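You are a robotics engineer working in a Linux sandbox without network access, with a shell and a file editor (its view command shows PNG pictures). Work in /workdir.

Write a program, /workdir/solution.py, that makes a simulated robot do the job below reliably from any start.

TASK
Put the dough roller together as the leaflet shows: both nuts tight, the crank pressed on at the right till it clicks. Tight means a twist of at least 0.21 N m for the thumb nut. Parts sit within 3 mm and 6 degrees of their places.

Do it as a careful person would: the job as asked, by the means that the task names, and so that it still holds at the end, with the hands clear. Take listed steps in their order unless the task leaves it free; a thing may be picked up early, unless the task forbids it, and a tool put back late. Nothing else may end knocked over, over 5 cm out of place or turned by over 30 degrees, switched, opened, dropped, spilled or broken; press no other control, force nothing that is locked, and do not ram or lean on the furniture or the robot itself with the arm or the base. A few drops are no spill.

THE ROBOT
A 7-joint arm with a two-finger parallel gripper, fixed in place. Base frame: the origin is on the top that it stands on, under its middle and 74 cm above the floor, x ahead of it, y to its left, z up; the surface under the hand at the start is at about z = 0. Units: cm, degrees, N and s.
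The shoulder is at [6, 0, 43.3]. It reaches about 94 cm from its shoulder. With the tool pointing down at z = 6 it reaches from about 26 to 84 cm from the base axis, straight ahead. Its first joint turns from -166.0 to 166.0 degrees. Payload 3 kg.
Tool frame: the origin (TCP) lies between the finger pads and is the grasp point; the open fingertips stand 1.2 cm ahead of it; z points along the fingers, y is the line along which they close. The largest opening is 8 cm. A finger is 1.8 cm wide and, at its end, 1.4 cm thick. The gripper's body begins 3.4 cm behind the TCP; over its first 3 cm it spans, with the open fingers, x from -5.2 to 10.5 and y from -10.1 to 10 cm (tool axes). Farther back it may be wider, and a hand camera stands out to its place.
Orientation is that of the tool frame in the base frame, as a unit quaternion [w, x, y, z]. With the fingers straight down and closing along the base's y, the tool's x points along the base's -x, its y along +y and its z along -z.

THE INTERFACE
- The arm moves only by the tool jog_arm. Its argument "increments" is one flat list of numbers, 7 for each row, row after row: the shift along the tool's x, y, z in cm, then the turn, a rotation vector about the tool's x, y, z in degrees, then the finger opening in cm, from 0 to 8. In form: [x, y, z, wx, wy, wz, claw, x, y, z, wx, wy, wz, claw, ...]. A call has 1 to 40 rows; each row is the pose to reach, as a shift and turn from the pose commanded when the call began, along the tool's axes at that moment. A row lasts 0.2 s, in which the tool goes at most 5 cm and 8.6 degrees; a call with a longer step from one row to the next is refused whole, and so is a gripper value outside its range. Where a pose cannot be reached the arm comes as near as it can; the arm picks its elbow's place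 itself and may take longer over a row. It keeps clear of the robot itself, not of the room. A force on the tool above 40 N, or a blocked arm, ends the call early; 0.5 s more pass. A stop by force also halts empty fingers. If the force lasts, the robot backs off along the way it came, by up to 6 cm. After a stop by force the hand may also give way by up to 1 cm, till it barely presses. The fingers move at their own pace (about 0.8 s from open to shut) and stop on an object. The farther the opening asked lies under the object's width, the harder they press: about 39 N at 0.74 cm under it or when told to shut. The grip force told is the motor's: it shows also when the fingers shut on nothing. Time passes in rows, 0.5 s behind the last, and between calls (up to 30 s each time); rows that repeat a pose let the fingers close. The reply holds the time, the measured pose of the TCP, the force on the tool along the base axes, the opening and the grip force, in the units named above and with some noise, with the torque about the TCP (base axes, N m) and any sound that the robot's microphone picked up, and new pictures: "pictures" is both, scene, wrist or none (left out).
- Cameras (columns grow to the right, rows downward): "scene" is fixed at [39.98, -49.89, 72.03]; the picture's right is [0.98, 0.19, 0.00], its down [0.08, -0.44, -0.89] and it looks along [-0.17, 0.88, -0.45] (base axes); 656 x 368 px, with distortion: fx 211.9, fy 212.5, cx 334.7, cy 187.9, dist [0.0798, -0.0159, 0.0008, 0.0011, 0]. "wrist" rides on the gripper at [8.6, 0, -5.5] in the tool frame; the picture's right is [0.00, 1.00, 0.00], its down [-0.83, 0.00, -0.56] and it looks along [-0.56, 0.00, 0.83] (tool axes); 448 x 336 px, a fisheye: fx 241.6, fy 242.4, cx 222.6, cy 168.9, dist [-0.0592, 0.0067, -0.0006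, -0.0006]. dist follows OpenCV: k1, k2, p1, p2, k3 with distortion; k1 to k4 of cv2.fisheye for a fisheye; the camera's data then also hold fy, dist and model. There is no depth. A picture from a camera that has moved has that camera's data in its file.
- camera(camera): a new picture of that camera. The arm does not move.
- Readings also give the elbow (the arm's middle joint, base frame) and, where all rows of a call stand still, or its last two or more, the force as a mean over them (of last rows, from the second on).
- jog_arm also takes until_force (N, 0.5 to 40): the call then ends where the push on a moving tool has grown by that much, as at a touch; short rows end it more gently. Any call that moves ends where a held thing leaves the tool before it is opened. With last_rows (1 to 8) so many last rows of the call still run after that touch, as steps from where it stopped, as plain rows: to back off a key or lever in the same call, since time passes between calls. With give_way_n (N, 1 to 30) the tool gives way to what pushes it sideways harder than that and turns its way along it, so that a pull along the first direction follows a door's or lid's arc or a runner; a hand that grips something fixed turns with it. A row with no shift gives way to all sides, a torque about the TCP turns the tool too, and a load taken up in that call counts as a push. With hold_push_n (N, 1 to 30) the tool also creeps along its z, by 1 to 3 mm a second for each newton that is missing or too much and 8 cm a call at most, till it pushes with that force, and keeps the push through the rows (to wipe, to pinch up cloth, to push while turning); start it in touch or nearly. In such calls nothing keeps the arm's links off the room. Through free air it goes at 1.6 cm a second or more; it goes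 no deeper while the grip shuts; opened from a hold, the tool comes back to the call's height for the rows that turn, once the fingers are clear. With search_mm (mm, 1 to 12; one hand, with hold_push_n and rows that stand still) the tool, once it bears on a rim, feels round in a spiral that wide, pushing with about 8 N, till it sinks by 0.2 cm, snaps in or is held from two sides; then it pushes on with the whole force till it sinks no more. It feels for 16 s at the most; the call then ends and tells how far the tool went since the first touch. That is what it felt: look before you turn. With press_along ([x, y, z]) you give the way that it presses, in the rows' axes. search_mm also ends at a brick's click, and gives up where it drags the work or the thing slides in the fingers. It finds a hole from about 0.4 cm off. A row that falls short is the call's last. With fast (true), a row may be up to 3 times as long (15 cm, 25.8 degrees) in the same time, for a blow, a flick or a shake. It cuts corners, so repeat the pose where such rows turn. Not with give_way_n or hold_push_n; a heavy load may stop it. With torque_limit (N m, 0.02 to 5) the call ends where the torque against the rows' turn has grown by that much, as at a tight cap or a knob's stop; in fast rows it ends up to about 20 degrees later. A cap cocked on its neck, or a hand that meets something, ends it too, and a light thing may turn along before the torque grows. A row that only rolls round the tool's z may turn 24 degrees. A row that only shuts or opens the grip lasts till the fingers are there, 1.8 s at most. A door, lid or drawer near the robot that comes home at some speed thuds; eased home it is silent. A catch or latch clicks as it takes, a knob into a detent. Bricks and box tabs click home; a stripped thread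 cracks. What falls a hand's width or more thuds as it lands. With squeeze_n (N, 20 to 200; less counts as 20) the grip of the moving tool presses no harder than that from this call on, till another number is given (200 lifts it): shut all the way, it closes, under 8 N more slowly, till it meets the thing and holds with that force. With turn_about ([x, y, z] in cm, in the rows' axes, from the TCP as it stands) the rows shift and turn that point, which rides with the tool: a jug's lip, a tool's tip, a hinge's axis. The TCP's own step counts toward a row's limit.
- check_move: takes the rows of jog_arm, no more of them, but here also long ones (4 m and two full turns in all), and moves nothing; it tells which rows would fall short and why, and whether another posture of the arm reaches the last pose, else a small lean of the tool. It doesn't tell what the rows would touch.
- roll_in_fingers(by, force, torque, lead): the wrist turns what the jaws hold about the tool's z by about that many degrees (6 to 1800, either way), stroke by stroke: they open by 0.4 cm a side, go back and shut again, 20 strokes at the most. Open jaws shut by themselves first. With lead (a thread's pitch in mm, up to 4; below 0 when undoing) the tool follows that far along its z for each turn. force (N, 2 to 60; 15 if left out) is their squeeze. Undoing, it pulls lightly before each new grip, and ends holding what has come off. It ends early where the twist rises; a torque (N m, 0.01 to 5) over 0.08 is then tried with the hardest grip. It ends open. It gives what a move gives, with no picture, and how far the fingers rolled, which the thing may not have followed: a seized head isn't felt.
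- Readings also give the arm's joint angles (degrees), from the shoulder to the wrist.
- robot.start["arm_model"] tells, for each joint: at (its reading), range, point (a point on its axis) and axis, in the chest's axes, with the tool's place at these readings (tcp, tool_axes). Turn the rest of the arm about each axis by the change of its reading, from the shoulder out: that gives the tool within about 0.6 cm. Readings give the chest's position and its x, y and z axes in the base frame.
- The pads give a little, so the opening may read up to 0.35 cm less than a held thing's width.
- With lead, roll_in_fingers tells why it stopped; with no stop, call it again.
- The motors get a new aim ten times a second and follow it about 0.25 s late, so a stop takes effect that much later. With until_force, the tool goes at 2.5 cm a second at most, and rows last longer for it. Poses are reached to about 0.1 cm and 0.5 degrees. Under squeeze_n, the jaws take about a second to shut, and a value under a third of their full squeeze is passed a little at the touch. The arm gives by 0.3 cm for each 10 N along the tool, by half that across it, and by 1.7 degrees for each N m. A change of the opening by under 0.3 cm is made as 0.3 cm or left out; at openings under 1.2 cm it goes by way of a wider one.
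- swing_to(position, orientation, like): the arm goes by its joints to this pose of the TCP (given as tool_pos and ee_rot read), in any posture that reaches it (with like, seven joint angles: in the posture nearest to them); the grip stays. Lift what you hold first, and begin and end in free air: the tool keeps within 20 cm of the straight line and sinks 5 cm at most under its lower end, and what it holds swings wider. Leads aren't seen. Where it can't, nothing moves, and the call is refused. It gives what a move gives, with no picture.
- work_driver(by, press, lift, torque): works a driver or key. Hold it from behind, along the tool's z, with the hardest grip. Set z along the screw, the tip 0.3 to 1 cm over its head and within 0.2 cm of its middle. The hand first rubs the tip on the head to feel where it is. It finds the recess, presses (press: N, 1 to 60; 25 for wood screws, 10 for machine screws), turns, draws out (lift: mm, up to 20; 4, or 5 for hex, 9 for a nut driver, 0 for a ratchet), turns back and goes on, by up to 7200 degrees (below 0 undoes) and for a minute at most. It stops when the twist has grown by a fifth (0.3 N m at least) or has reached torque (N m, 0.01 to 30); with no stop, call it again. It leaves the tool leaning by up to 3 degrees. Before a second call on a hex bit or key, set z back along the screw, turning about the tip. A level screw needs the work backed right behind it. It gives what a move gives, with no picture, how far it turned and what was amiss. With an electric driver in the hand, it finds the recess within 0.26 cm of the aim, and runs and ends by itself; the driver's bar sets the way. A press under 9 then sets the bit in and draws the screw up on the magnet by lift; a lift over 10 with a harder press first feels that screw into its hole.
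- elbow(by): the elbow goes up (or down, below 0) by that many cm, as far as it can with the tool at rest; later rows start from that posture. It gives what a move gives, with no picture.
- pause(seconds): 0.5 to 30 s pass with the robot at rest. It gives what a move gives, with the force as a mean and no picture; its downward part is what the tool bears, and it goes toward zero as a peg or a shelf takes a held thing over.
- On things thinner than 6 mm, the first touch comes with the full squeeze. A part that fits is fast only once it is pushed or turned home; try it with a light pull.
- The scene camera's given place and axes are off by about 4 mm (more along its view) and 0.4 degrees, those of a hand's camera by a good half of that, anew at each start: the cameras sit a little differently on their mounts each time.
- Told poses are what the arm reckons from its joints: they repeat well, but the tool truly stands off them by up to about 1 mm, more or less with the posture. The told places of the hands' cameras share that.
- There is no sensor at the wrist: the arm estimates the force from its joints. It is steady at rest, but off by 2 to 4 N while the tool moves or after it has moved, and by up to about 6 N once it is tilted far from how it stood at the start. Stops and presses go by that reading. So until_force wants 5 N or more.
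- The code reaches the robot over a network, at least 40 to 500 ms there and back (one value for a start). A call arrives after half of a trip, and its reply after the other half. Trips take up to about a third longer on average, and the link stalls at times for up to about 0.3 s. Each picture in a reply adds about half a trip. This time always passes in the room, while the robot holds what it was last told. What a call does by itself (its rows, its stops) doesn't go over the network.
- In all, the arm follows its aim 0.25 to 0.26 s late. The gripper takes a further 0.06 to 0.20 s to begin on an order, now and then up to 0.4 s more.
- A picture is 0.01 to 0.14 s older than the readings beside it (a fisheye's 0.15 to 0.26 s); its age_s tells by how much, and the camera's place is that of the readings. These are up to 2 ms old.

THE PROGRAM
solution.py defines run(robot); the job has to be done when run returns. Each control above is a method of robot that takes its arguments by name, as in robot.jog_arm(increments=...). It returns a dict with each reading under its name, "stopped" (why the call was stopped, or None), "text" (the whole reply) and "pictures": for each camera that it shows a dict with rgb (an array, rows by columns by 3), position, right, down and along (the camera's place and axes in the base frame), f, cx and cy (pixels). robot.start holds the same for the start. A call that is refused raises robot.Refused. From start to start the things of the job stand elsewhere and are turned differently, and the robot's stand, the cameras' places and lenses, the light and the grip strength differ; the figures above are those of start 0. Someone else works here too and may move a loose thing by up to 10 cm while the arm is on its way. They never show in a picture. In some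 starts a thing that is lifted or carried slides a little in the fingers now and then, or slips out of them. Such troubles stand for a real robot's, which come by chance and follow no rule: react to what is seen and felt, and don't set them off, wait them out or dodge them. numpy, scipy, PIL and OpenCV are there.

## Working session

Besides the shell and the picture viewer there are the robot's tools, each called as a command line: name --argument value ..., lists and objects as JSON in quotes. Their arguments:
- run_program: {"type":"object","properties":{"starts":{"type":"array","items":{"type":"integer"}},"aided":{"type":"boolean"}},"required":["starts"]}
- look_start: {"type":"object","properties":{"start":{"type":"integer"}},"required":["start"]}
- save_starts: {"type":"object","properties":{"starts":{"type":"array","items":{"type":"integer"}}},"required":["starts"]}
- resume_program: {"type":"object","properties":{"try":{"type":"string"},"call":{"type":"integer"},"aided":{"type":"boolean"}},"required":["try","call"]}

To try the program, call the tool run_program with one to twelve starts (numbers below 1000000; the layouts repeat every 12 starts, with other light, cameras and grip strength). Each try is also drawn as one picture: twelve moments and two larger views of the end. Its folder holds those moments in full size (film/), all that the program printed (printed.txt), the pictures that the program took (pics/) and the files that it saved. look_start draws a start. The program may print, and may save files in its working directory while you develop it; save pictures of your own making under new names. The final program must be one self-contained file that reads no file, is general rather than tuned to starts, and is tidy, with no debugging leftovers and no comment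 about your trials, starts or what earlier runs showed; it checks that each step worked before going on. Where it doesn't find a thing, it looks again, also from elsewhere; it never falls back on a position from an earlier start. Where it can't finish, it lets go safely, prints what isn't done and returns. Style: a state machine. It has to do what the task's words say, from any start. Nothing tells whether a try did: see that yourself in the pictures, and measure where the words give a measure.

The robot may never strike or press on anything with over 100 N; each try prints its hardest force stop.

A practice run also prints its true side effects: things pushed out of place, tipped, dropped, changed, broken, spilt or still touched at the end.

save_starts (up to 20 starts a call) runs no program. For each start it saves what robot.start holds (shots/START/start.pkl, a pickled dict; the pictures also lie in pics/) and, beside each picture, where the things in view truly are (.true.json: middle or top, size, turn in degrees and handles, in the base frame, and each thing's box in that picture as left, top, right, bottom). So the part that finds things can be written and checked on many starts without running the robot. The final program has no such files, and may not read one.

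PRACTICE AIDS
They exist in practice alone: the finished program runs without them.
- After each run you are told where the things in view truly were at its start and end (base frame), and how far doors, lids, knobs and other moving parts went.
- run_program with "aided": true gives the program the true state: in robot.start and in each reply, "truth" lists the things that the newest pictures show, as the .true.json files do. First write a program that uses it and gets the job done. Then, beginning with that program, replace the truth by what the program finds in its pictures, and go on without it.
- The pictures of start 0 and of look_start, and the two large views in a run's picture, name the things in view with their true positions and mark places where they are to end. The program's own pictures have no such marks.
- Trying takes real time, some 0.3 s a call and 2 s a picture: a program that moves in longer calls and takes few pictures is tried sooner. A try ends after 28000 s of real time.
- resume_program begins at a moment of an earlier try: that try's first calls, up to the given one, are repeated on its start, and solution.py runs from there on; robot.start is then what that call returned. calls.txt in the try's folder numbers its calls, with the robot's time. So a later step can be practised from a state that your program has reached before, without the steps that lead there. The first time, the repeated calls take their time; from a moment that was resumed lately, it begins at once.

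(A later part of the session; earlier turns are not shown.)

```bash
cd /workdir && cat src/50_plan.py
```

```text
# ---------------------------------------------------------------- planning grips and ways

HOVER = 7.0
TILTS = (0, -12, 12, -22, 22, -32, 32, -43, 43)
YAWS = (0, 180, 90, 270, 45, 135, 225, 315)


def raised(T, height, way=Z):
    return shift(*(height * way)) @ T


def lean(tool):
    """Degrees between the fingers and straight down."""
    return angle_between(tool[:3, 2], -Z)


class Room:
    """The things as a cloud of points, to measure how close the hand and its load come to them."""

    def __init__(self, things):
        self.cloud = np.hstack([apply(t.pose, t.kind.skin).T for t in things]).astype(np.float32, order="C")

    def gaps(self, shape, poses, enough):
        """The distance of a shape from the things at each of these poses, up to enough."""
        poses = np.asarray(poses)
        R, t = poses[:, :3, :3], poses[:, :3, 3:]
        centres = R @ np.transpose([s.centre for s in shape.solids]) + t
        halves = np.abs(R) @ np.transpose([s.half for s in shape.solids]) + enough
        lows, highs = np.float32((centres - halves).min(0).T), np.float32((centres + halves).max(0).T)
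        cloud, gaps = within(self.cloud, lows.min(0), highs.max(0)), np.full(len(poses), float(enough))
        for solid, low, high in zip(shape.solids, lows, highs):
            near = within(cloud, low, high)
            if near.size:
                local = R.transpose(0, 2, 1) @ (near - t)
                index, column = np.nonzero(
                    (np.abs(local - solid.centre[:, None]) < solid.half[:, None] + enough).all(1))
                np.minimum.at(gaps, index, solid.distance(local[index, :, column]))
        return gaps

    def gap(self, shape, poses, enough):
        return self.gaps(shape, poses, enough).min()

    def arm_gap(self, kinematics, joints):
        """The same for the wrist and the forearm, taken as a row of balls."""
        tool, points, axes = kinematics.forward(joints)
        balls = [apply(tool, (0, 0, -20))] + [points[5] + along * axes[4] + aside * axes[5]
                                              for along in (0, -8, -16, -24) for aside in (0, 8)]
        balls = np.float32(balls)
        near = within(self.cloud, balls.min(0) - 8, balls.max(0) + 8)
        return min(np.linalg.norm(near - balls[..., None], axis=1).min(initial=8), balls[:, 2].min()) - 6.2


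def within(cloud, low, high):
    return cloud[:, ((cloud > low[:, None]) & (cloud < high[:, None])).all(0)]


def height_of(shape, T):
    """The height of a posed shape's lowest corner over the table."""
    return min(apply(T, s.centre)[2] - np.abs(T[2, :3]) @ s.half for s in shape.solids)


class Grip:
    """The tool's pose in the frame of a part, and the part's width there."""

    def __init__(self, pose, width, cost):
        self.pose, self.width, self.cost = pose, width, cost


def grips_for(kind, *poses):
    """The grips from above, deep and shallow, that keep the pads off the table with the part in each of these poses."""
    for point, axis, width, cost in kind.pinches:
        first = unit(np.cross(axis, X if abs(axis[2]) > 0.5 else Z))
        pads = grid((-PAD_HALF, PAD_HALF), np.multiply((-1, 1), width / 2 + PAD_THICKNESS), (-0.8, PAD_TIP))
        for sign, quarter, tilt in itertools.product((-1, 1), range(4), TILTS):
            along = apply(turn(axis, 90 * quarter + tilt), first)
            pose = frame(np.cross(sign * axis, along), sign * axis, along, point)
            tools = [T @ pose for T in poses]
            if max(map(lean, tools)) > 50 or any(abs(T[2, 1]) > 0.3 for T in tools[1:]):
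                continue
            for T in poses:
                pose = raised(pose, max(0.25 - apply(T @ pose, pads)[:, 2].min(), 0), T[2, :3])
            off = apply(inverse(pose), point)
            if abs(off[0]) < PAD_HALF and off[2] < PAD_TIP - 0.05:
                crowding = max(5.0 - kind.shape.distance(apply(pose, CAMERA[:3, 3])), 0)
                total = cost + 0.5 * np.linalg.norm(off) + lean(tools[0]) / 60 + crowding
                yield Grip(pose, width, total)
                if off[2] < 0.6:
                    yield Grip(pose @ shift(z=off[2] - 0.85), width, total + 1.0)


def tippings(kind, posture, start):
    """A posture, and the same on its edge, part of the way back to the start pose, so that it falls into it."""
    yield 0, posture
    back = unit((posture[:3, :3] @ start[2, :3]) * (1, 1, 0))
    skin = apply(posture, kind.skin)
    for tip in (10, 20, 30) if angle_between(posture[2, :3], start[2, :3]) > 45 else ():
        T = turn(np.cross(back, Z), tip)
        edge = skin[apply(T, skin)[:, 2].argmin()]
        T = shift(*edge * (1, 1, 0) - apply(T, edge)) @ T @ posture
        if (apply(T, kind.balance) - edge) @ back > 0.2:
            yield tip, T


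class Stop:
    """A checked way of the hand to a part's pose.

    The hand waits at the shift out from it, in the posture joints. claw is the opening to come or go with,
    and short is how far before the pose the hand has to let go."""

    def __init__(self, pose, out, joints, claw, cost, short=0.0):
        self.pose, self.out, self.joints, self.claw, self.cost, self.short = pose, out, joints, claw, cost, short


class Plan:
    """How to take a thing and where to leave it. Without a stop to leave it at, it is dragged.

    lands is the pose in which it comes to lie on the table, unless it goes to its place."""

    def __init__(self, thing, grip, take, leave, lands=None):
        self.thing, self.grip, self.take, self.leave, self.lands = thing, grip, take, leave, lands
        self.cost = grip.cost + take.cost + (leave.cost if leave else 0)


class Planner:
    """Chooses how to bring one thing to the place of a step, on the base at this pose."""

    def __init__(self, kinematics, things, thing, step, base):
        self.kinematics, self.thing, self.kind, self.step, self.base = kinematics, thing, thing.kind, step, base
        self.room = Room([t for t in things if t is not thing])
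        self.known = {}

    def once(self, method, *arguments):
        """The result of a method for some poses and a grip, worked out only the first time."""
        *poses, grip = arguments
        key = method.__name__, tuple(np.round([*poses, grip.pose], 2).ravel())
            self.known[key] = method(*arguments)

    def grips(self, *poses):
        """The grips for these poses of the part, the best first. One like a grip that has failed counts less."""
        grips = list(grips_for(self.kind, *poses))
        for grip, failed in itertools.product(grips, self.thing.failed_grips):
            grip.cost += 0.8 * np.all(np.less(apart(grip.pose, failed), (1.0, 15)))
        return sorted(grips, key=lambda g: g.cost)

    def reach(self, low, high):
        """The joints at the high pose and a cost, if the arm gets from there straight to the low one."""
        joints = self.kinematics.solve(high)
        lower = None if joints is None else self.kinematics.track(low, joints)
        if lower is None or min(self.room.arm_gap(self.kinematics, q) for q in (joints, lower)) < 0.5:
            return None, np.inf
        both = np.array([joints, lower])
        slack = np.minimum(both - self.kinematics.low, self.kinematics.high - both).min(0)
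        return joints, np.maximum(1 - slack / (10, 10, 10, 12, 10, 8, 25), 0).sum() * 2

    def on_table(self, pose, grip):
        """The stop for taking or leaving the part where it rests at this pose."""
        itself, tool = Room([Thing(self.kind, pose)]), pose @ grip.pose
        shut = hand_shape(grip.width + 0.3, True)
        if height_of(shut, tool) < 0.1 or itself.gap(shut, [tool], 0.1) < 0.1:
            return None
        for extra, penalty in ((min(1.8, OPEN - grip.width), 0.0), (1.0, 0.5)):
            hand = hand_shape(grip.width + extra, True)
            if self.room.gap(hand, [tool], 0.35) < 0.35:
                continue
            if self.kinematics.solve(tool) is None:
                return None
            back, slant = -tool[:3, 2], np.cross(tool[:3, 1], Z)
            for out, height in ((Z, HOVER), (back, HOVER), (back, HOVER / 2),
                                (unit(Z + slant), HOVER), (unit(Z - slant), HOVER)):
                heights = steps(0, height, 1.2)
                way = [raised(tool, h, out) for h in heights]
                gap = min(self.room.gap(hand, way, 1.2), itself.gap(hand, way, 0.4) * 3)
                if gap >= 0.35 and self.clears(pose, heights[:, None] * out) > 0.35:
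                    joints, cost = self.reach(tool, way[-1])
                    if joints is not None:
                        cost += penalty + 1.2 - gap + (HOVER - height) / 7 + 1 - out[2]
                        return Stop(pose, out * height, joints, grip.width + extra, cost)
        return None

    def clears(self, pose, shifts, enough=0.7):
        """The part's gap at the end of these shifts, or 0 if it comes close to anything anew."""
        gaps = self.room.gaps(self.kind.shape, [shift(*s) @ pose for s in shifts], enough)
        near = np.minimum(gaps, 0.7)
        return gaps[-1] * np.all(near > np.maximum.accumulate(near) - 0.15)

    def lift(self, grip, out, inward):
        """The corners of the way up with the part: no higher than needed, and by the shift inward if there is room."""
        tool, rises = self.thing.pose @ grip.pose, (0.35, 0.65, 1.0) if out[2] == HOVER else (1.0,)
        for aside, rise in itertools.product((inward, 0.5 * inward, 0.0), rises):
            shifts = np.linspace(0.15 * out, rise * out + aside, 8)
            way = [shift(*s) @ tool for s in shifts]
            if (self.clears(self.thing.pose, shifts) > 0.6 and self.reach(way[0], way[-1])[0] is not None
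                    and self.room.gap(hand_shape(grip.width, True), way, 0.6) >= 0.6):
                return [way[0], way[-1]]
        return [shift(*out) @ tool]

    def in_place(self, grip):
        """The best stop for putting the part in its place with this grip."""
        poses = [self.base @ self.step.place @ twin for twin in self.kind.twins]
        stops = [self.into(pose, grip) for pose in poses if lean(pose @ grip.pose) < 50]
        return min(filter(None, stops), key=lambda s: s.cost, default=None)

    def into(self, pose, grip):
        """The stop for putting the part in its place at this very pose."""
        tool, way, claw = pose @ grip.pose, self.base[:3, :3] @ self.step.way, np.clip(grip.width + 0.6, 1.3, OPEN)
        hand = hand_shape(claw, True)
        heights = np.r_[0, 0.3, 0.6, 0.75, steps(1.2, self.step.guided + 1.0, 0.8)]
        gaps = np.minimum.accumulate(self.room.gaps(hand, [raised(tool, h, way) for h in heights], 1.0)[::-1])[::-1]
        costs = np.interp(gaps, (0.08, 0.3, 1.0), (3.0, 0.5, 0.0)) + np.interp(heights, (0, 1, 6), (0, 1.2, 4))
        costs[(gaps < 0.08) | (heights > self.step.falls)] = np.inf
        short = heights[costs.argmin()]
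        if np.isinf(costs.min()) or height_of(hand, tool) < 0.3:
            return None
        joints, cost = self.reach(raised(tool, short, way), raised(tool, heights[-1], way))
        cost += costs.min() + abs(tool[2, 1])
        return None if joints is None else Stop(pose, heights[-1] * way, joints, claw, cost, short)

    def direct(self, start, bound=np.inf):
        """The best plan that brings the part from the start pose to its place in one grip."""
        best = None
        for grip in self.grips(start):
            if grip.cost >= bound:
                break
            leave = self.once(self.in_place, grip)
            take = leave and grip.cost + leave.cost < bound and self.once(self.on_table, start, grip)
            if take and grip.cost + leave.cost + take.cost < bound:
                best = Plan(self.thing, grip, take, leave)
                bound = best.cost
        return best

    def layings(self, posture, spot):
        """The moves that bring a posture to a spot of the table with room round it."""
        moves = [shift(*spot) @ turn(Z, heading(spot) + yaw) for yaw in YAWS]
        return [T for T in moves if self.room.gap(self.kind.shape, [T @ posture], 1.5) >= 1.5]

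    def transfers(self, start, posture, spot):
        """Plans that lay the part from the start pose down in a posture at a spot, the best for each way round."""
        options = []
        for tip, tipped in tippings(self.kind, posture, start):
            grips = (g for g in self.grips(start, tipped) if self.once(self.on_table, start, g))
            options += [(grip, tipped, tip / 25) for grip in itertools.islice(grips, 6)]
        options.sort(key=lambda option: option[0].cost + option[2])
        for move in self.layings(posture, spot) if options else ():
            for grip, tipped, penalty in options:
                leave = self.on_table(move @ tipped, grip)
                if leave:
                    leave.cost += penalty
                    yield Plan(self.thing, grip, self.once(self.on_table, start, grip), leave, move @ posture)
                    break

    def by_way_of(self, start, postures, spots, onward):
        """The best transfer to the first of the spots from which onward finds a plan."""
        for spot in spots:
            plans = sorted((p for T in postures for p in self.transfers(start, T, spot)), key=lambda p: p.cost)
            pairs = ((plan, onward(plan.lands, spot)) for plan in plans)
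            pairs = list(itertools.islice((pair for pair in pairs if pair[1]), 3))
            if pairs:
                plan, then = min(pairs, key=lambda pair: pair[0].cost + pair[1].cost)
                plan.cost += then.cost
                return plan
        return None

    def onward(self, start, spot):
        """A plan that goes on with the part from a spot: to its place, or nearer to upright."""
        return self.direct(start) or self.righted(start, [spot])

    def righted(self, start, spots):
        """A plan that lays the part down a quarter turn nearer to upright."""
        askew = self.kind.askew
        postures = [T for T in self.kind.postures
                    if askew(T) < askew(start) - 45 and angle_between(T[2, :3], start[2, :3]) < 110]
        return self.by_way_of(start, postures, spots, self.onward)

    def staged(self, spots):
        """A plan that lays the part down nearer to upright, or else as it lies but handier."""
        start = self.thing.pose
        same = max(self.kind.postures, key=lambda T: T[2, :3] @ start[2, :3])
        return self.righted(start, spots) or self.by_way_of(start, [same], spots, self.onward)

    def anywhere(self, grip, spots):
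        """A stop for laying the part down as it is held."""
        postures = sorted((T for T in self.kind.postures if lean(T @ grip.pose) < 60), key=self.kind.askew)
        for drop, posture, spot in itertools.product((0, 0.8), postures, spots):
            stops = [self.on_table(raised(move @ posture, drop), grip) for move in self.layings(posture, spot)]
            if any(stops):
                return min(filter(None, stops), key=lambda s: s.cost)
        return None

    def cleared(self, spots):
        """A plan that takes the part in any way at all and lays it down in the open."""
        start = self.thing.pose
        for grip in itertools.islice((g for g in self.grips(start) if self.once(self.on_table, start, g)), 4):
            leave = self.anywhere(grip, spots)
            if leave:
                return Plan(self.thing, grip, self.on_table(start, grip), leave, self.kind.grounded(leave.pose))
        return None

    def slides(self, pose, table):
        """The straight ways, as rows of shifts, along which the part slides clear of everything. Short ones first."""
        for length, yaw in itertools.product((3, 6, 9, 13), range(0, 360, 30)):
            shifts = steps(0, length, 0.75)[:, None] * turn(Z, yaw)[:3, 0]
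            if table.depth(apply(pose, self.kind.balance) + shifts[-1]) > 4 and self.clears(pose, shifts, 1.0) > 0.7:
                yield shifts

    def helpful_slides(self, table):
        """Those slides after which the fingers get at the part, and then those after which they need one more."""
        start, grips = self.thing.pose, self.grips(self.thing.pose)

        @functools.lru_cache(None)
        def handy(x, y):
            return any(self.on_table(shift(x, y) @ start, grip) for grip in grips[::len(grips) // 20 + 1])

        slides = list(self.slides(start, table))
        yield from (shifts for shifts in slides if handy(*shifts[-1, :2]))
        for shifts in slides[::-1]:
            ends = (shifts[-1] + then[-1] for then in self.slides(shift(*shifts[-1]) @ start, table))
            if any(handy(*3 * np.rint(end[:2] / 3)) for end in ends):
                yield shifts

    def presses(self, way):
        """Grips that set a fingertip on top of the part, over its middle or nearer to the end that leads.

        They are made with shut fingers, or, to reach farther, with one of the open fingers."""
        skin, middle = apply(self.thing.pose, self.kind.skin), apply(self.thing.pose, self.kind.balance)
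        front = ((skin - middle) @ way).max()
        stances = [(0.0, 0, tilt, yaw) for tilt in (0, 15, -15, 28) for yaw in YAWS]
        stances += itertools.product((OPEN,), (-25, 25, -40, 40), (34, 42, 48), (0, 180))
        for lead, (claw, aside, tilt, yaw) in itertools.product((0, 0.45 * front, max(front - 2, 0.6 * front)), stances):
            off = np.linalg.norm((skin - middle - lead * way)[:, :2], axis=1)
            near = skin[off < off.min() + 0.8]
            tool = turn(Z, heading(middle - self.kinematics.shoulder) + aside) @ turn(Y, -tilt) @ turn(Z, yaw) @ DOWN
            side = np.sign(tool[:3, 1] @ middle)
            tips = apply(tool, grid((-PAD_HALF, PAD_HALF), (side * (claw / 2 + 1.2),) if claw else (-1.4, 1.4), (PAD_TIP,)))
            top, tip = near[near[:, 2] > near[:, 2].max() - 0.1], tips[tips[:, 2] < tips[:, 2].min() + 0.01]
            yield Grip(inverse(self.thing.pose) @ shift(*top.mean(0) - tip.mean(0)) @ tool, claw, 0.0)

    def dragged(self, table):
        """A plan that draws the part into the open under a fingertip."""
        start = self.thing.pose
        for shifts in itertools.islice(self.helpful_slides(table), 24):
            for grip in self.presses(unit(shifts[-1])):
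                tool, end = start @ grip.pose, shift(*shifts[-1]) @ start @ grip.pose
                way = [shift(*s) @ tool for s in shifts] + [raised(T, h) for T in (tool, end) for h in (2, 4, HOVER)]
                hand = hand_shape(grip.width, True)
                if height_of(hand, tool) > 0.4 and self.room.gap(hand, way, 0.4) >= 0.4:
                    joints, cost = self.once(self.reach_down, start, grip)
                    if joints is not None and self.kinematics.track(end, joints) is not None:
                        return Plan(self.thing, grip, Stop(start, HOVER * Z, joints, grip.width, cost), None,
                                    shift(*shifts[-1]) @ start)
        return None

    def reach_down(self, pose, grip):
        return self.reach(pose @ grip.pose, raised(pose @ grip.pose, HOVER))


class Table:
    """The part of the table's top that the views show."""

    def __init__(self, views, things, centre):
        chart = Chart(views, [t.body for t in things], centre, 50, 1.0)
        patches, _ = ndimage.label(ndimage.binary_opening(chart.level(0, WOOD) > 0.6, np.ones((3, 3))))
        parts = np.float32([t.middle[:2] for t in things if t.kind not in (STAND, LEAFLET)])
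        wood = chart.cells[patches == np.bincount(patches[patches > 0], minlength=2)[1:].argmax() + 1]
        self.outline, self.used = cv2.convexHull(np.float32(np.vstack([wood, parts]))), cv2.convexHull(parts)

    def depth(self, point):
        """How far a point lies inside the edge, and inside the surroundings of the parts: walls may stand beyond."""
        edge, used = (cv2.pointPolygonTest(hull, tuple(map(float, point[:2])), True)
                      for hull in (self.outline, self.used))
        return min(edge, used + 18)

    def spots(self, things, count=10):
        """Free spots between the things, the handiest first."""
        cloud, spots = Room(things).cloud[:2, ::3].T, []
        cells = [(p, np.linalg.norm(cloud - p, axis=1).min()) for p in grid(*[steps(-90, 90, 3)] * 2)
                 if self.depth(p) > 7]
        for p, room in sorted(cells, key=lambda cell: abs(np.linalg.norm(cell[0]) - 56) / 5 - min(cell[1], 11)):
            if room > 3 and all(np.linalg.norm(p - spot[:2]) > 5 for spot in spots):
                spots.append(np.r_[p, 0])
        return spots[:count]


def route(kinematics, room, start, goal, hand, load, lowest):
    """The lowest way between two postures: straight legs up, a swing, and straight legs down. None if there is none.

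    load is the shape in the hand with its pose in the tool frame, and lowest the least height of the swing."""
    def bodies(tools):
        return [(hand, tools)] + ([(load[0], [T @ load[1] for T in tools])] if load else [])

    def free(tools, margin, floor):
        return all(room.gap(shape, poses, 0.1 + max(margin, 0)) >= margin
                   and min(height_of(shape, T) for T in poses) > floor for shape, poses in bodies(tools))

    def climbs(joints, margin):
        low = kinematics.forward(joints)[0]
        inward = unit(low[:3, 3] * (1, 1, 0)) * np.sign(55 - np.hypot(*low[:2, 3]))
        for rise in (0, 1.5, 4, 7, 11, 16, 23):
            for aside, early in ((0, 0), (4, 0), (8, 0), (3, 1), (14, 0), (6, 1)):
                moved = raised(low, aside, inward)
                legs = [moved] * early + [raised(moved, max(lowest - low[2, 3], 0) + rise)]
                high = kinematics.track(legs[-1], joints) if free(legs[-1:], 1.5, 1.5) else None
                if high is not None and free([T for a, b in zip([low] + legs, legs) for T in line(a, b, 1.0)],
                                             margin, -1.0):
                    yield rise + rise ** 2 / 10 + 15 * (aside > 0) + aside, legs, high
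                    break

    tight = min(room.gap(shape, poses, 0.3) for shape, poses in bodies([kinematics.forward(start)[0]])) - 0.18
    pairs = itertools.product(climbs(start, tight), climbs(goal, 0.12))
    for (_, up, first), (_, down, last) in sorted(pairs, key=lambda pair: 1.2 * pair[0][0] + pair[1][0]):
        count = int(max(apart(up[-1], down[-1])[0] / 1.5, np.abs(last - first).max() / 5)) + 2
        postures = np.linspace(first, last, count)
        if (all(free([kinematics.forward(q)[0] for q in postures[k:k + 4]], 1.5, 1.5) for k in range(0, count, 4))
                and all(room.arm_gap(kinematics, q) > 0.5 for q in postures[::2])):
            return up, last, down[-2::-1] + [kinematics.forward(goal)[0]]
    return None
```

```bash
cd /workdir && cat src/40_arm.py && cat src/20_models.py
```

```text
# ---------------------------------------------------------------- the arm

def tool_pose(reading):
    w, x, y, z = reading["ee_rot"]
    T = shift(*reading["tool_pos"])
    T[:3, :3] = Rotation.from_quat([x, y, z, w]).as_matrix()
    return T


class Kinematics:
    """The arm's joints as robot.start tells them, kept to postures with the elbow up."""

    MARGIN = 1.5

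    def __init__(self, start):
        model = start["arm_model"]
        chest = frame(*start["chest axes"], start["chest position"])
        self.zero = np.array(model["at"])
        self.points, self.axes = apply(chest, model["point"]), unit(model["axis"]) @ chest[:3, :3].T
        self.tool = chest @ frame(*model["tool_axes"], model["tcp"])
        self.low, self.high = np.array(model["range"]).T + [[self.MARGIN], [-self.MARGIN]]
        self.skew = np.cross(np.eye(3), self.axes[:, None])
        self.shoulder = self.points[1]

    def forward(self, joints):
        """The tool's pose, and a point and the axis of each joint."""
        angle = np.radians(joints - self.zero)[:, None, None]
        turns = np.eye(3) + np.sin(angle) * self.skew + (1 - np.cos(angle)) * (self.skew @ self.skew)
        R, t = np.eye(3), np.zeros(3)
        points, axes = np.empty((7, 3)), np.empty((7, 3))
        for i in range(7):
            points[i], axes[i] = R @ self.points[i] + t, R @ self.axes[i]
            R = R @ turns[i]
            t = points[i] - R @ self.points[i]
        T = shift(*t)
        T[:3, :3] = R
        return T @ self.tool, points, axes

    def track(self, goal, joints, settle=0.0, rounds=40):
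        """The joints near these that reach the goal, or None. settle draws the elbow upright."""
        joints = np.array(joints, float)
        for count in range(rounds):
            T, points, axes = self.forward(joints)
            spin = Rotation.from_matrix(goal[:3, :3] @ T[:3, :3].T).as_rotvec()
            error = np.r_[goal[:3, 3] - T[:3, 3], 30 * spin]
            size = np.linalg.norm(error)
            if size < 0.05 and (count > 8 or not settle):
                return joints
            J = np.vstack([np.cross(axes, T[:3, 3] - points).T, 30 * axes.T])
            solve = J.T @ np.linalg.inv(J @ J.T + (0.05 + 0.3 * min(size, 10)) * np.eye(6))
            drift = -settle * np.radians(joints) * [0, 0, 1, 0, 0.15, 0, 0] * (count < 9)
            change = solve @ error * min(1, 15 / (size + 1e-9)) + drift - solve @ (J @ drift)
            joints = np.clip(joints + np.degrees(change), self.low, self.high)
        return None

    def solve(self, goal):
        """All upright postures for the goal: they differ by a whole turn of the last joint, at most."""
        to_goal = goal[:3, 3] - 10 * goal[:3, 2] - self.shoulder
        far = np.clip((np.hypot(*to_goal[:2]) - 25) / 55, 0, 1)
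        seed = np.array([heading(to_goal), 10 + 55 * far, 0, 150 - 95 * far, 0, 30 + 30 * far, 0])
        home = self.forward(seed)[0]
        roll = heading(home[:3, :2].T @ goal[:3, 0])
        for last in sorted((roll, roll - 360), key=lambda a: abs(a + 45)):
            if self.low[6] - 30 < last < self.high[6] + 30:
                joints = self.track(goal, np.clip(seed + last * np.eye(7)[6], self.low, self.high), 0.7)
                if joints is not None and abs(joints[2]) < 50 and abs(joints[4]) < 100:
                    return joints
        return None


class Trouble(Exception):
    """Something that the running state cannot mend by itself."""


class Arm:
    """Moves the tool along poses in the base frame and keeps the newest reading."""

    def __init__(self, robot):
        self.robot, self.reading = robot, robot.start
        self.kinematics = Kinematics(robot.start)
        self.mount, self.sounds, self.offsets = np.eye(4), [], []
        self.agree()
        self.aim, self.claw = self.pose, OPEN

    def agree(self):
        """The told places of the tool and of its camera disagree by a steady shift; poses follow the camera's."""
        self.offsets.append(self.reading["pictures"]["wrist"]["position"] - (tool_pose(self.reading) @ CAMERA)[:3, 3])
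        self.offset = np.mean(self.offsets, 0)

    @property
    def pose(self):
        return shift(*self.offset) @ tool_pose(self.reading)

    @property
    def joints(self):
        return np.array(self.reading["joint angles"], float)

    @property
    def width(self):
        return self.reading["grip_width"]

    @property
    def force(self):
        return np.array(self.reading["force"], float)

    def call(self, control, aim=None, **arguments):
        """Runs a control; aim is the pose that it commands, where that is known. Returns why it stopped."""
        try:
            self.reading = getattr(self.robot, control)(**arguments)
        except self.robot.Refused as refusal:
            raise Trouble(f"{control} was refused: {refusal}")
        if self.reading.get("heard"):
            self.sounds.append(str(self.reading["heard"]))
            note("heard", self.sounds[-1])
        astray = aim is None or self.reading["stopped"] or np.any(np.greater(apart(aim, self.pose), (0.7, 3.0)))
        self.aim = self.pose if astray else aim
        return self.reading["stopped"]

    def follow(self, poses, claw=None, **options):
        """Runs one row for each pose."""
        self.claw = self.claw if claw is None else float(np.clip(claw, 0, OPEN))
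        for first in range(0, len(poses), 40):
            part = poses[first:first + 40]
            rows = np.round([np.r_[as_step(inverse(self.aim) @ T), self.claw] for T in part], 4)
            if self.call("jog_arm", part[-1], increments=rows.ravel().tolist(), **options):
                break
        return self.reading["stopped"]

    def go(self, goal, claw=None, pace=2.0, **options):
        """A straight move at no more than pace cm a row."""
        return self.follow(line(self.aim, goal, pace), claw, **options)

    def through(self, corners, claw=None, pace=2.0, **options):
        """Straight moves from one pose to the next."""
        legs = [(a, b) for a, b in zip([self.aim] + corners, corners) if max(apart(a, b)) > 0.02]
        poses = [T for a, b in legs for T in line(a, b, pace)]
        return self.follow(poses, claw, **options) if poses else None

    def swing(self, joints, splits=2):
        """Goes by the joints to a posture, in halves where the whole way is refused."""
        goal = self.kinematics.forward(joints)[0]
        x, y, z, w = Rotation.from_matrix(goal[:3, :3]).as_quat()
        try:
            return self.call("swing_to", goal, position=(goal[:3, 3] - self.offset).tolist(),
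                             orientation=[w, x, y, z], like=joints.tolist())
        except Trouble:
            if not splits:
                raise
            note("split swing", self.joints, joints)
            return self.swing((self.joints + joints) / 2, splits - 1) or self.swing(joints, splits - 1)

    def feel(self, way, push, width):
        """Pushes along a way, feels round for the hole where it meets a rim, and goes on till it sinks no more."""
        return self.call("jog_arm", increments=([0.0] * 6 + [self.claw]) * 10, hold_push_n=push, search_mm=width,
                         press_along=(way @ self.aim[:3, :3]).tolist())

    def wiggle(self, push):
        """Pushes down while it circles and swivels a little, to free what has caught on a ledge."""
        about = shift(*self.aim[:3, 3])
        poses = [about @ shift(0.18 * np.sin(3 * a), 0.18 * np.sin(4 * a)) @ turn(Z, np.sin(2 * a)) @ inverse(about)
                 @ self.aim for a in np.linspace(0, 2 * np.pi, 33)]
        return self.bear(poses, push)

    def bear(self, poses, push):
        """Runs one row for each pose while it keeps pushing down."""
        stopped = self.follow(poses, hold_push_n=push, press_along=(-Z @ self.aim[:3, :3]).tolist())
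        self.aim = self.pose
        return stopped

    def grip(self, claw):
        self.follow([self.aim] * 2, claw)

    def roll(self, degrees, torque):
        """Screws what is between the fingers on or off. They end open, unless it has come off."""
        stopped = self.call("roll_in_fingers", by=degrees, lead=np.sign(degrees) * THREAD_PITCH_MM, torque=torque)
        self.claw = self.width
        return stopped

    def twist(self, degrees):
        """Turns the tool about its z and tells the torque against that turn."""
        self.go(self.aim @ turn(Z, degrees))
        return -np.sign(degrees) * np.dot(self.reading["torque"], self.aim[:3, 2])

    def look(self):
        self.follow([self.aim], pictures="wrist")
        self.agree()
        return View(self.reading["pictures"]["wrist"], self.width, self.mount)


def line(start, goal, pace):
    step = as_step(inverse(start) @ goal)
    count = int(max(np.linalg.norm(step[:3]) / pace, np.linalg.norm(step[3:]) / min(7.0, 6 * pace))) + 1
    return [start @ from_step(step * k / count) for k in range(1, count + 1)]


# ---------------------------------------------------------------- the hand and the kit

WOOD, BLUE, RED, DARK, WHITE, STEEL, BROWN = range(7)
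PALETTE = np.array([(190, 170, 122), (55, 85, 150), (200, 65, 60), (55, 55, 55),
                    (225, 225, 220), (170, 170, 170), (135, 85, 58)], float)
SHINY = np.isin(np.arange(len(PALETTE)), (WHITE, STEEL))
OPPONENT = np.array([(1 / 3, 1 / 3, 1 / 3), (-0.6, -0.6, 1.2), (1.0, -1.0, 0.0)], np.float32)
TONE = np.log(PALETTE + 30) @ OPPONENT.T

OPEN = 8.0
PAD_HALF, PAD_THICKNESS, PAD_TIP = 0.9, 1.45, 1.2
DOWN = frame(-X, Y, -Z)
CAMERA = frame(Y, (-0.827, 0, -0.562), (-0.562, 0, 0.827), (8.6, 0, -5.5))


@functools.lru_cache(64)
def hand_shape(opening, camera=False):
    """Fingers, body and camera in the tool frame."""
    solids = [Solid(WHITE, 2.1, 10.1, (-6.0, -3.5)), Solid(WHITE, 2.7, 10.4, (-15.0, -6.0)),
              Solid(DARK, (-5.3, -2.4), 1.8, (-8.4, -4.6)), rod(WHITE, 2, 4.6, (-17.0, -10.3))]
    if camera:
        solids += [Solid(DARK, (7.0, 10.9), 1.5, (-8.5, -4.9)), Solid(DARK, (2.5, 7.2), 0.8, (-10.2, -6.9))]
    for side in (-1, 1):
        for colour, width, inner, outer, span in ((DARK, PAD_HALF, 0.0, PAD_THICKNESS, (-0.8, PAD_TIP)),
                                                  (WHITE, 1.0, 0.9, 2.1, (-2.0, -0.8)),
                                                  (WHITE, 1.05, 1.2, 2.7, (-3.6, -1.8))):
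            solids.append(Solid(colour, width, (side * (opening / 2 + inner), side * (opening / 2 + outer)), span))
    return Shape(solids, edges=False)


STAND_SHAPE = Shape([Solid(DARK, (-5.0, 14.6), (-13.5, 21.8), (6.2, 10.2)), rod(WHITE, 2, 8.0, (10.0, 36.0), (6.0, 0.0))],
                    pitch=0.8)

POST_X, POST_Y, POST_TOP, SHORT_POST_TOP, PLATE_TOP, SOCKET_Y = 8.1, 1.9, 13.0, 10.0, 1.4, 4.7
BLOCK_HEIGHT, TOP_HEIGHT, BAR_HEIGHT, AXLE_HEIGHT = 3.7, 1.6, 0.8, 3.0
SHAFT_END = 11.1
THREAD_LENGTH, THREAD_PITCH_MM, TIGHT = 0.75, 1.25, 0.21


def base_shape():
    solids = [Solid(STEEL, 9.43, 7.43, (PLATE_TOP - 0.1, PLATE_TOP))]  # its sides only mirror the table
    rim = (PLATE_TOP, PLATE_TOP + 1.0)
    for a in (-1, 1):
        solids += [rod(STEEL, 2, 0.39, (PLATE_TOP, SHORT_POST_TOP), (a * POST_X, -POST_Y), rims=(1,)),
                   rod(STEEL, 2, 0.39, (PLATE_TOP, 12.85), (a * POST_X, POST_Y), rims=(1,))]
        y = a * SOCKET_Y
        for b in (-1, 1):
            solids += [Solid(DARK, 3.47, (y + b * 1.61, y + b * 1.97), rim),
                       Solid(DARK, (b * 3.11, b * 3.47), (y - 1.97, y + 1.97), rim)]
    return Shape(solids, pitch=0.4)


def leaflet_shape():
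    return Shape([Solid(WHITE, 21.0, (0.0, 32.0), (-0.3, 0.0))], pitch=0.8)


def post_holes(height):
    return [rod(DARK, 2, 0.48, (0, height), (0, a * POST_Y)) for a in (-1, 1)]


def roller_shape(colour, right_end):
    return Shape([rod(colour, 0, 1.75, 6.63), rod(STEEL, 0, 0.59, (-8.92, right_end - 0.18)),
                  rod(STEEL, 0, 0.42, (-9.1, right_end)), rod(STEEL, 0, 0.85, 7.05, rims=())],
                 [rod(STEEL, 0, 1.0, 6.63)])


BASE_SHAPE = base_shape()
BLOCK_SHAPE = Shape([Solid(BLUE, 0.9, 0.72, (0, 2.4))]
                    + [Solid(BLUE, 0.9, (a * 0.67, a * 2.9), (0, BLOCK_HEIGHT)) for a in (-1, 1)],
                    post_holes(BLOCK_HEIGHT), 0.2)
TOP_SHAPE = Shape([Solid(DARK, 0.9, 2.9, (0, TOP_HEIGHT))], post_holes(TOP_HEIGHT), 0.2)
BAR_SHAPE = Shape([Solid(STEEL, 9.5, 1.1, (0, BAR_HEIGHT))],
                  [rod(DARK, 2, 0.49, (0, BAR_HEIGHT), (a * POST_X, 0)) for a in (-1, 1)])
NUT_SHAPE = Shape([rod(RED, 2, 1.46, (0.55, 1.6)), rod(RED, 2, 0.8, (0, 0.55), rims=())],
                  [rod(DARK, 2, 0.42, (0, 1.6))], 0.15)
SHELF_SHAPE = Shape([Solid(WHITE, 3.0, 1.45, (0, 4.1)), Solid(WHITE, 6.38, 2.48, (4.1, 4.62))]
                    + [Solid(WHITE, (a * 5.84, a * 6.38), 2.48, (4.1, 6.08)) for a in (-1, 1)], pitch=0.3)
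PLAIN_SHAPE = roller_shape(WHITE, 9.1)
DRIVE_SHAPE = roller_shape(STEEL, SHAFT_END)
CRANK_SHAPE = Shape([rod(STEEL, 0, 1.08, (0, 1.95)), Solid(STEEL, (0, 0.7), (0.8, 5.5), 0.67),
                     rod(STEEL, 0, 1.1, (0, 0.7), (5.5, 0)), rod(BROWN, 0, 1.07, (0.7, 4.92), (5.5, 0))],
                    [rod(DARK, 0, 0.78, (0, 1.4), rims=(-1,))], 0.2)
REST_SHAPE = Shape([Solid(BROWN, 6.0, 7.0, (0, 0.6))]
                   + [Solid(BROWN, (x - 0.5, x + 0.5), (y - 0.3, y + 0.3), (0.6, 1.6))
                      for x in (-5, 5) for y in (-6.3, -1.7, 1.7, 6.3)], pitch=0.5)

HALF_TURN = turn(Z, 180)
ON_FACE, ON_END, UPSIDE_DOWN = turn(Y, 90), turn(X, 90), turn(X, 180)


class Kind:
    """A kind of thing.

    pinches are the places to take it, as (point, closing axis, width, cost). twins are the turns that leave
    it fit for its place, rests the ways it can lie on the table, the usual one first. postures are the rests
    with all that look the same. spin is the axis about which it is round."""

    def __init__(self, name, shape, pinches=(), twins=(HALF_TURN,), rests=(), pitch=0.4, spin=None):
        self.name, self.shape, self.pinches, self.spin = name, shape, pinches, spin
        self.twins, self.telltale, self.doubt = [np.eye(4), *twins], None, 0.3
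        self.skin = shape.skin(pitch)[0]
        self.rests = [self.grounded(T) for T in (np.eye(4), *rests)]
        self.balance = self.skin.mean(0)
        mirrors = [T for T in self.twins if np.allclose(apply(T, shape.centre), shape.centre, atol=0.05)]
        postures = {tuple(np.round((rest @ T)[2, :3], 2) + 0): rest @ T for rest in self.rests for T in mirrors}
        self.postures = [shift(*apply(T, shape.centre) * (-1, -1, 0)) @ T for T in postures.values()]

    def grounded(self, pose):
        return shift(z=-apply(pose, self.skin)[:, 2].min()) @ pose

    def settled(self, pose):
        """The pose laid flat on the table, if it nearly lies so."""
        rest = max(self.postures, key=lambda T: T[2, :3] @ pose[2, :3])
        up, about = pose[:3, :3] @ rest[2, :3], shift(*apply(pose, self.shape.centre))
        angle = angle_between(up, Z)
        return pose if angle > 12 else self.grounded(about @ turn(unit(np.cross(up, Z)), angle) @ inverse(about) @ pose)

    def levelled(self, pose):
        """Of the poses that look the same because the thing is round, the one with its y axis level."""
        turns = [np.eye(4)] if self.spin is None else around(self.spin, 1)
        return min((pose @ T for T in turns), key=lambda T: abs(T[2, 1]) - 0.1 * T[2, 2])

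    def askew(self, pose):
        """By how many degrees the thing lies tipped over in this pose."""
        return min(angle_between(pose[2, :3], twin[2, :3]) for twin in self.twins)


def around(axis, pitch, whole=360):
    return [turn(axis, angle) for angle in range(0, whole, pitch)]


BASE = Kind("base", BASE_SHAPE)
BLOCK = Kind("bearing block", BLOCK_SHAPE,
             [((0, 0, 2.7), Y, 5.8, 0.0), ((0, 0, 1.85), Y, 5.8, 0.4), ((0, 0, 1.5), X, 1.8, 0.8)]
             + [((0, y, 2.7), X, 1.8, 0.5) for y in (-1.9, 1.9)] + [((0, y, 1.85), Z, 3.7, 0.5) for y in (-1.9, 1.9)],
             rests=(ON_FACE, ON_END, UPSIDE_DOWN))
TOP = Kind("top block", TOP_SHAPE,
           [((0, 0, 0.8), Y, 5.8, 0.0), ((0, 0, 0.8), X, 1.8, 0.3), ((0, 0, 0.8), Z, 1.6, 0.3)]
           + [((0, y, 0.8), X, 1.8, 0.6) for y in (-1.9, 1.9)],
           (HALF_TURN, shift(z=TOP_HEIGHT) @ UPSIDE_DOWN), (ON_FACE, ON_END))
BAR = Kind("tie bar", BAR_SHAPE,
           [((x, 0, 0.5), Y, 2.2, 0.2 * abs(x)) for x in (0, -2, 2, -4, 4, -5.5, 5.5, -7, 7)]
           + [((0, 0, 0.4), Z, 0.8, 0.3)],
           rests=(ON_END,))
NUT = Kind("thumb nut", NUT_SHAPE, [((0, 0, 1.1), T[:3, 0], 2.92, 0.0) for T in around(Z, 30, 180)],
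           around(Z, 30)[1:], (UPSIDE_DOWN, ON_FACE), 0.3, Z)
SHELF = Kind("dough shelf", SHELF_SHAPE,
             [((x, 0, 5.2), Y, 4.96, 0.15 * abs(x)) for x in (0, -2.5, 2.5)] + [((0, 0, 2.8), Y, 2.9, 0.6)]
             + [((x, 0, 6.05), X, 0.54, 0.3) for x in (-6.11, 6.11)]
             + [((0, 0, 2.8), X, 6.0, 0.6), ((0, 0, 2.3), Z, 4.62, 0.6)],
             rests=(turn(X, 76), UPSIDE_DOWN))
ROLLER_PINCHES = [((x, 0, 0.3), Y, 3.5, abs(x)) for x in (0, -1.2, 1.2, -2.4, 2.4)]
ROLLS = [turn(X, angle) for angle in (-10, 10)]
PLAIN = Kind("plain roller", PLAIN_SHAPE, ROLLER_PINCHES, [HALF_TURN, *ROLLS, *(HALF_TURN @ ROLLS)], spin=X)
DRIVE = Kind("drive roller", DRIVE_SHAPE, ROLLER_PINCHES, ROLLS, spin=X)
CRANK = Kind("crank", CRANK_SHAPE,
             [((1.8, 0, 0), Y, 2.16, 0.0), ((2.0, 0, 0), Y, 2.16, 0.3), ((2.8, 5.5, 0), Y, 2.14, 3.0)],
             around(X, 15)[1:], (UPSIDE_DOWN, turn(Y, -90)), pitch=0.3)
REST = Kind("roller rest", REST_SHAPE, pitch=0.8)
LEAFLET = Kind("leaflet", leaflet_shape(), twins=(), pitch=1.0)
STAND = Kind("stand", STAND_SHAPE, pitch=0.8)
BASE.rests, LEAFLET.rests = [np.eye(4)], [turn(X, 54)]
LEAFLET.skin = Solid(WHITE, 22.5, (0.6, 32.0), (-0.3, 0.8)).skin(1.0)[0]  # it is only roughly located
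BASE.skin = np.vstack([BASE.skin, grid((-POST_X, POST_X), (-POST_Y,), (SHORT_POST_TOP + 0.25,))])  # the rounded tips
BASE.telltale = Shape([rod(STEEL, 2, 0.39, (10.4, 12.85), (x, POST_Y), rims=(1,)) for x in (-POST_X, POST_X)])
DRIVE.telltale = Shape([rod(STEEL, 0, 0.59, (9.5, SHAFT_END - 0.18), rims=(1,))])
BASE.doubt, REST.doubt = 0.45, 0.2
ROLLER_ON_REST = shift(z=2.33)
PLAIN.rests.insert(0, ROLLER_ON_REST)
DRIVE.rests.insert(0, ROLLER_ON_REST)

KIT = {BASE: 1, LEAFLET: 1, BLOCK: 4, NUT: 2, TOP: 2, SHELF: 2, PLAIN: 1, DRIVE: 1, BAR: 1, CRANK: 1, REST: 1}


class Step:
    """A part's place in the frame of the base, the way out of it, and how long that way is guided.

    falls is how far the part safely slides home by itself, and slack how high over its place it may seem."""

    def __init__(self, name, kind, place, guided, falls=0.0, slack=0.3, way=Z):
        self.name, self.kind, self.place, self.way = name, kind, shift(*place), way
        self.guided, self.falls, self.slack = guided, falls, slack
        self.part, self.done = None, False


def leaflet_steps():
    def pair(name, kind, z, y=0.0, slack=0.3):
        falls = np.clip(SHORT_POST_TOP - 0.4 - z, 0, 5.5)
        return [Step(f"{side} {name}", kind, (x, y, z), POST_TOP - z, falls, slack)
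                for side, x in (("right", POST_X), ("left", -POST_X))]

    upper = PLATE_TOP + BLOCK_HEIGHT
    top = upper + BLOCK_HEIGHT
    bar = top + TOP_HEIGHT
    return [*pair("lower bearing block", BLOCK, PLATE_TOP),
            Step("plain roller", PLAIN, (0, 0, PLATE_TOP + AXLE_HEIGHT), 1.6, 1.3),
            Step("rear shelf", SHELF, (0, SOCKET_Y, PLATE_TOP), 1.0, 0.8),
            Step("front shelf", SHELF, (0, -SOCKET_Y, PLATE_TOP), 1.0, 0.8),
            *pair("upper bearing block", BLOCK, upper),
            Step("drive roller", DRIVE, (0, 0, upper + AXLE_HEIGHT), 1.6, 1.3),
            *pair("top block", TOP, top),
            Step("tie bar", BAR, (0, POST_Y, bar), POST_TOP - bar, slack=0.13),
            *pair("thumb nut", NUT, bar + BAR_HEIGHT + THREAD_LENGTH, POST_Y, 0.55),
            Step("crank", CRANK, (SHAFT_END - 1.4, 0, upper + AXLE_HEIGHT), 1.4, way=X)]


class Thing:
    def __init__(self, kind, pose):
        self.kind, self.pose, self.seated = kind, pose, False
        self.failed_grips, self.examined = [], False

    @property
    def body(self):
        return self.kind.shape, self.pose

    @property
    def middle(self):
        return apply(self.pose, self.kind.shape.centre)


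def machine(things, base):
    """The base with the parts on it as one kind of thing."""
    solids = []
    for thing in things:
        for solid in thing.kind.shape.solids:
            solids.append(copy.copy(solid))
            solids[-1].centre = apply(inverse(base) @ thing.pose, solid.centre)
    whole = Kind("machine", Shape(solids, pitch=0.4))
    whole.rests, whole.telltale = BASE.rests, BASE.telltale
    return whole
```

```bash
cd /workdir && cat dev/aid.py && ls runs | tail -50 | tr '\n' ' ' && grep -H "not where it was\|did not shut\|in reach" runs/0{32,38,39,41}_*/printed.txt | cut -c1-140
```

```text
# ---- dev only
import pickle
np.set_printoptions(precision=2, suppress=True, linewidth=200)
import builtins
LOG = open('log.txt', 'a', buffering=1)
def print(*a):
    builtins.print(*a, file=LOG)
    if not str(a[0]).startswith(' ') and len(a) < 4: builtins.print(*a)
def note(*a): print('   ', *a)
def log(what, name, fit, match=None): print('   ', what, name, 'sup %.2f seen %.0f' % (fit.support, fit.seen), fit.step, '' if match is None else 'match %.2f' % match)
def log_plan(st, p):
    t = p.thing
    print(st.name, 'fin' if p.lands is None else 'STG askew %.0f>%.0f to %s'%(t.kind.askew(t.pose),t.kind.askew(p.lands),p.lands[:2,3].round()) if p.leave else 'DRAG %s'%(p.lands-t.pose)[:2,3], 'r%.0f' % np.hypot(*t.middle[:2]), 'w', p.grip.width, p.grip.pose[:3, 3], 'lean %.0f cam%+d' % (lean(t.pose @ p.grip.pose), np.sign((t.pose @ p.grip.pose)[2, 0].round(2))), 'short', p.leave and p.leave.short, 'cost %.1f %.1f %.1f' % (p.grip.cost, p.take.cost, p.leave.cost if p.leave else 0))
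_look = Arm.look
def look(self):
    v = _look(self); self.count = getattr(self, 'count', 0) + 1
    job = JOB[0]
    pickle.dump(dict(pic=self.reading['pictures']['wrist'], tool=v.tool, opening=self.width, mount=self.mount, hue=job.hue, things=[(t.kind.name, self.pose @ job.in_hand if t is job.held else t.pose, t.seated, t is job.held) for t in job.things], truth=self.reading.get('truth')), open('v%03d.pkl' % self.count, 'wb'))
    print('    look', self.count, 't=%.0f' % self.reading['time'])
    return v
Arm.look = look
JOB = []
CALLS = open('moves.txt', 'a', buffering=1)
_call = Arm.call
def call(self, control, aim=None, **a):
    r = _call(self, control, aim, **a); g = self.reading; self.n = getattr(self, 'n', 0) + 1
    builtins.print(self.n, 't=%.1f' % g['time'], control, {k: v for k, v in a.items() if k not in ('increments', 'position', 'orientation', 'like')}, np.array(g['tool_pos']), 'F', np.array(g['force']), 'T', np.array(g['torque']), 'w', g['grip_width'], g['finger_force'], g.get('heard') or '', g['stopped'] or '', file=CALLS)
    return r
Arm.call = call
KINDS = {k.name: k for k in (BASE, BLOCK, PLAIN, DRIVE, SHELF, TOP, BAR, NUT, CRANK, REST, LEAFLET, STAND)}
class P(pickle.Pickler):
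    def persistent_id(self, o):
        if isinstance(o, Kind): return o.name
        if o is ROBOT[0]: return 'robot'
        if isinstance(o, type) and o.__name__ in globals() and globals()[o.__name__] is o and o.__module__.startswith('<'): return 'class ' + o.__name__
class U(pickle.Unpickler):
    def persistent_load(self, n): return ROBOT[0] if n == 'robot' else globals()[n[6:]] if n.startswith('class ') else KINDS[n]
ROBOT = []
RESUME = SNAP = None
def PATCH(job): pass
def run(robot):
    import glob, os
    ROBOT.append(robot)
    if robot.start['time'] > 0:
        start = os.getcwd().split('_')[-1]
        f = sorted(glob.glob('/workdir/runs/%s/s_*_%s*.pkl' % SNAP))[0]
        print('resuming', f)
        job = U(open(f, 'rb')).load(); job.arm.reading = robot.start; PATCH(job); state = getattr(job, RESUME or f.split('_', 3)[-1][:-4].split('-')[1])
    else:
        job = Job(robot); state = job.find_base
    JOB.append(job)
    n = 0
    while state:
        n += 1
        P(open('s_%.1f_%03d-%s.pkl' % (job.arm.reading['time'], n, state.__name__), 'wb')).dump(job)
        state = job.advance(state) if hasattr(job, 'advance') else state()
032_start14 032_start15 032_start16 032_start17 032_start18 032_start19 032_start20 032_start21 032_start22 032_start23 033_start12 034_start20 035_start16 036_start19 037_start24 037_start25 037_start27 037_start28 038_start26 038_start29 038_start30 038_start31 038_start32 038_start33 039_start34 039_start35 039_start36 039_start37 039_start38 039_start39 039_start40 039_start41 039_start42 039_start43 039_start44 039_start45 040_start41 041_start46 041_start47 041_start48 041_start49 041_start50 041_start51 041_start52 041_start53 041_start54 041_start55 041_start56 041_start57 042_start50 runs/032_start16/printed.txt:Trouble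 in 'grasp': the fingers did not shut on the tie bar as they should
runs/032_start22/printed.txt:Trouble in 'grasp': the fingers did not shut on the dough shelf as they should
runs/032_start23/printed.txt:Trouble in 'approach': the dough shelf is not where it was
runs/038_start26/printed.txt:Trouble in 'choose': no dough shelf is in reach
runs/038_start26/printed.txt:Trouble in 'choose': no dough shelf is in reach
runs/038_start26/printed.txt:Trouble in 'choose': no dough shelf is in reach
runs/038_start26/printed.txt:Trouble in 'choose': no dough shelf is in reach
runs/038_start26/printed.txt:Trouble in 'choose': no dough shelf is in reach
runs/038_start26/printed.txt:Trouble in 'choose': no dough shelf is in reach
runs/038_start26/printed.txt:Trouble in 'choose': no dough shelf is in reach
runs/038_start26/printed.txt:Trouble in 'choose': no dough shelf is in reach
runs/038_start26/printed.txt:Trouble in 'choose': no dough shelf is in reach
runs/038_start29/printed.txt:Trouble in 'approach': the bearing block is not where it was
runs/038_start29/printed.txt:Trouble in 'approach': the bearing block is not where it was
runs/038_start29/printed.txt:Trouble in 'choose': no tie bar is in reach
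runs/038_start29/printed.txt:Trouble in 'choose': no tie bar is in reach
runs/038_start29/printed.txt:Trouble in 'choose': no tie bar is in reach
runs/038_start29/printed.txt:Trouble in 'choose': no tie bar is in reach
runs/038_start29/printed.txt:Trouble in 'choose': no tie bar is in reach
runs/038_start29/printed.txt:Trouble in 'choose': no tie bar is in reach
runs/038_start29/printed.txt:Trouble in 'choose': no tie bar is in reach
runs/038_start29/printed.txt:Trouble in 'choose': no tie bar is in reach
runs/038_start31/printed.txt:Trouble in 'approach': the drive roller is not where it was
runs/038_start31/printed.txt:Trouble in 'approach': the drive roller is not where it was
runs/038_start31/printed.txt:Trouble in 'approach': the drive roller is not where it was
runs/038_start31/printed.txt:Trouble in 'approach': the drive roller is not where it was
runs/038_start31/printed.txt:Trouble in 'approach': the drive roller is not where it was
runs/038_start31/printed.txt:Trouble in 'approach': the drive roller is not where it was
runs/038_start31/printed.txt:Trouble in 'approach': the drive roller is not where it was
runs/038_start31/printed.txt:Trouble in 'approach': the drive roller is not where it was
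runs/038_start33/printed.txt:Trouble in 'choose': no drive roller is in reach
runs/038_start33/printed.txt:Trouble in 'choose': no drive roller is in reach
runs/038_start33/printed.txt:Trouble in 'choose': no drive roller is in reach
runs/038_start33/printed.txt:Trouble in 'choose': no drive roller is in reach
runs/038_start33/printed.txt:Trouble in 'choose': no drive roller is in reach
runs/038_start33/printed.txt:Trouble in 'choose': no drive roller is in reach
runs/038_start33/printed.txt:Trouble in 'choose': no drive roller is in reach
runs/038_start33/printed.txt:Trouble in 'choose': no drive roller is in reach
runs/039_start34/printed.txt:Trouble in 'approach': the dough shelf is not where it was
runs/039_start39/printed.txt:Trouble in 'grasp': the fingers did not shut on the dough shelf as they should
runs/039_start41/printed.txt:Trouble in 'grasp': the fingers did not shut on the thumb nut as they should
runs/039_start41/printed.txt:Trouble in 'choose': no thumb nut is in reach
runs/039_start41/printed.txt:Trouble in 'choose': no thumb nut is in reach
runs/039_start41/printed.txt:Trouble in 'choose': no thumb nut is in reach
runs/039_start41/printed.txt:Trouble in 'choose': no thumb nut is in reach
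runs/039_start41/printed.txt:Trouble in 'choose': no thumb nut is in reach
runs/039_start41/printed.txt:Trouble in 'choose': no thumb nut is in reach
runs/039_start41/printed.txt:Trouble in 'choose': no thumb nut is in reach
runs/039_start41/printed.txt:Trouble in 'choose': no thumb nut is in reach
runs/039_start42/printed.txt:Trouble in 'align': the base is not where it was
runs/039_start42/printed.txt:Trouble in 'align': the base is not where it was
runs/039_start42/printed.txt:Trouble in 'align': the base is not where it was
runs/039_start42/printed.txt:Trouble in 'align': the base is not where it was
runs/039_start42/printed.txt:Trouble in 'align': the base is not where it was
runs/039_start42/printed.txt:Trouble in 'align': the base is not where it was
runs/039_start42/printed.txt:Trouble in 'align': the base is not where it was
runs/039_start42/printed.txt:Trouble in 'align': the base is not where it was
runs/039_start43/printed.txt:Trouble in 'grasp': the fingers did not shut on the dough shelf as they should
runs/039_start44/printed.txt:Trouble in 'grasp': the fingers did not shut on the top block as they should
runs/041_start50/printed.txt:Trouble in 'approach': the thumb nut is not where it was
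runs/041_start50/printed.txt:Trouble in 'choose': no thumb nut is in reach
runs/041_start50/printed.txt:Trouble in 'choose': no thumb nut is in reach
runs/041_start50/printed.txt:Trouble in 'choose': no thumb nut is in reach
runs/041_start50/printed.txt:Trouble in 'choose': no thumb nut is in reach
runs/041_start50/printed.txt:Trouble in 'choose': no thumb nut is in reach
runs/041_start50/printed.txt:Trouble in 'choose': no thumb nut is in reach
runs/041_start50/printed.txt:Trouble in 'choose': no thumb nut is in reach
runs/041_start50/printed.txt:Trouble in 'choose': no thumb nut is in reach
runs/041_start50/printed.txt:Trouble in 'choose': no thumb nut is in reach
runs/041_start53/printed.txt:Trouble in 'grasp': the fingers did not shut on the dough shelf as they should
runs/041_start54/printed.txt:Trouble in 'grasp': the fingers did not shut on the tie bar as they should
runs/041_start54/printed.txt:Trouble in 'choose': no tie bar is in reach
runs/041_start54/printed.txt:Trouble in 'choose': no tie bar is in reach
runs/041_start54/printed.txt:Trouble in 'choose': no tie bar is in reach
runs/041_start54/printed.txt:Trouble in 'choose': no tie bar is in reach
runs/041_start54/printed.txt:Trouble in 'choose': no tie bar is in reach
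runs/041_start54/printed.txt:Trouble in 'choose': no tie bar is in reach
runs/041_start54/printed.txt:Trouble in 'choose': no tie bar is in reach
runs/041_start54/printed.txt:Trouble in 'choose': no tie bar is in reach
runs/041_start56/printed.txt:Trouble in 'approach': the tie bar is not where it was
```

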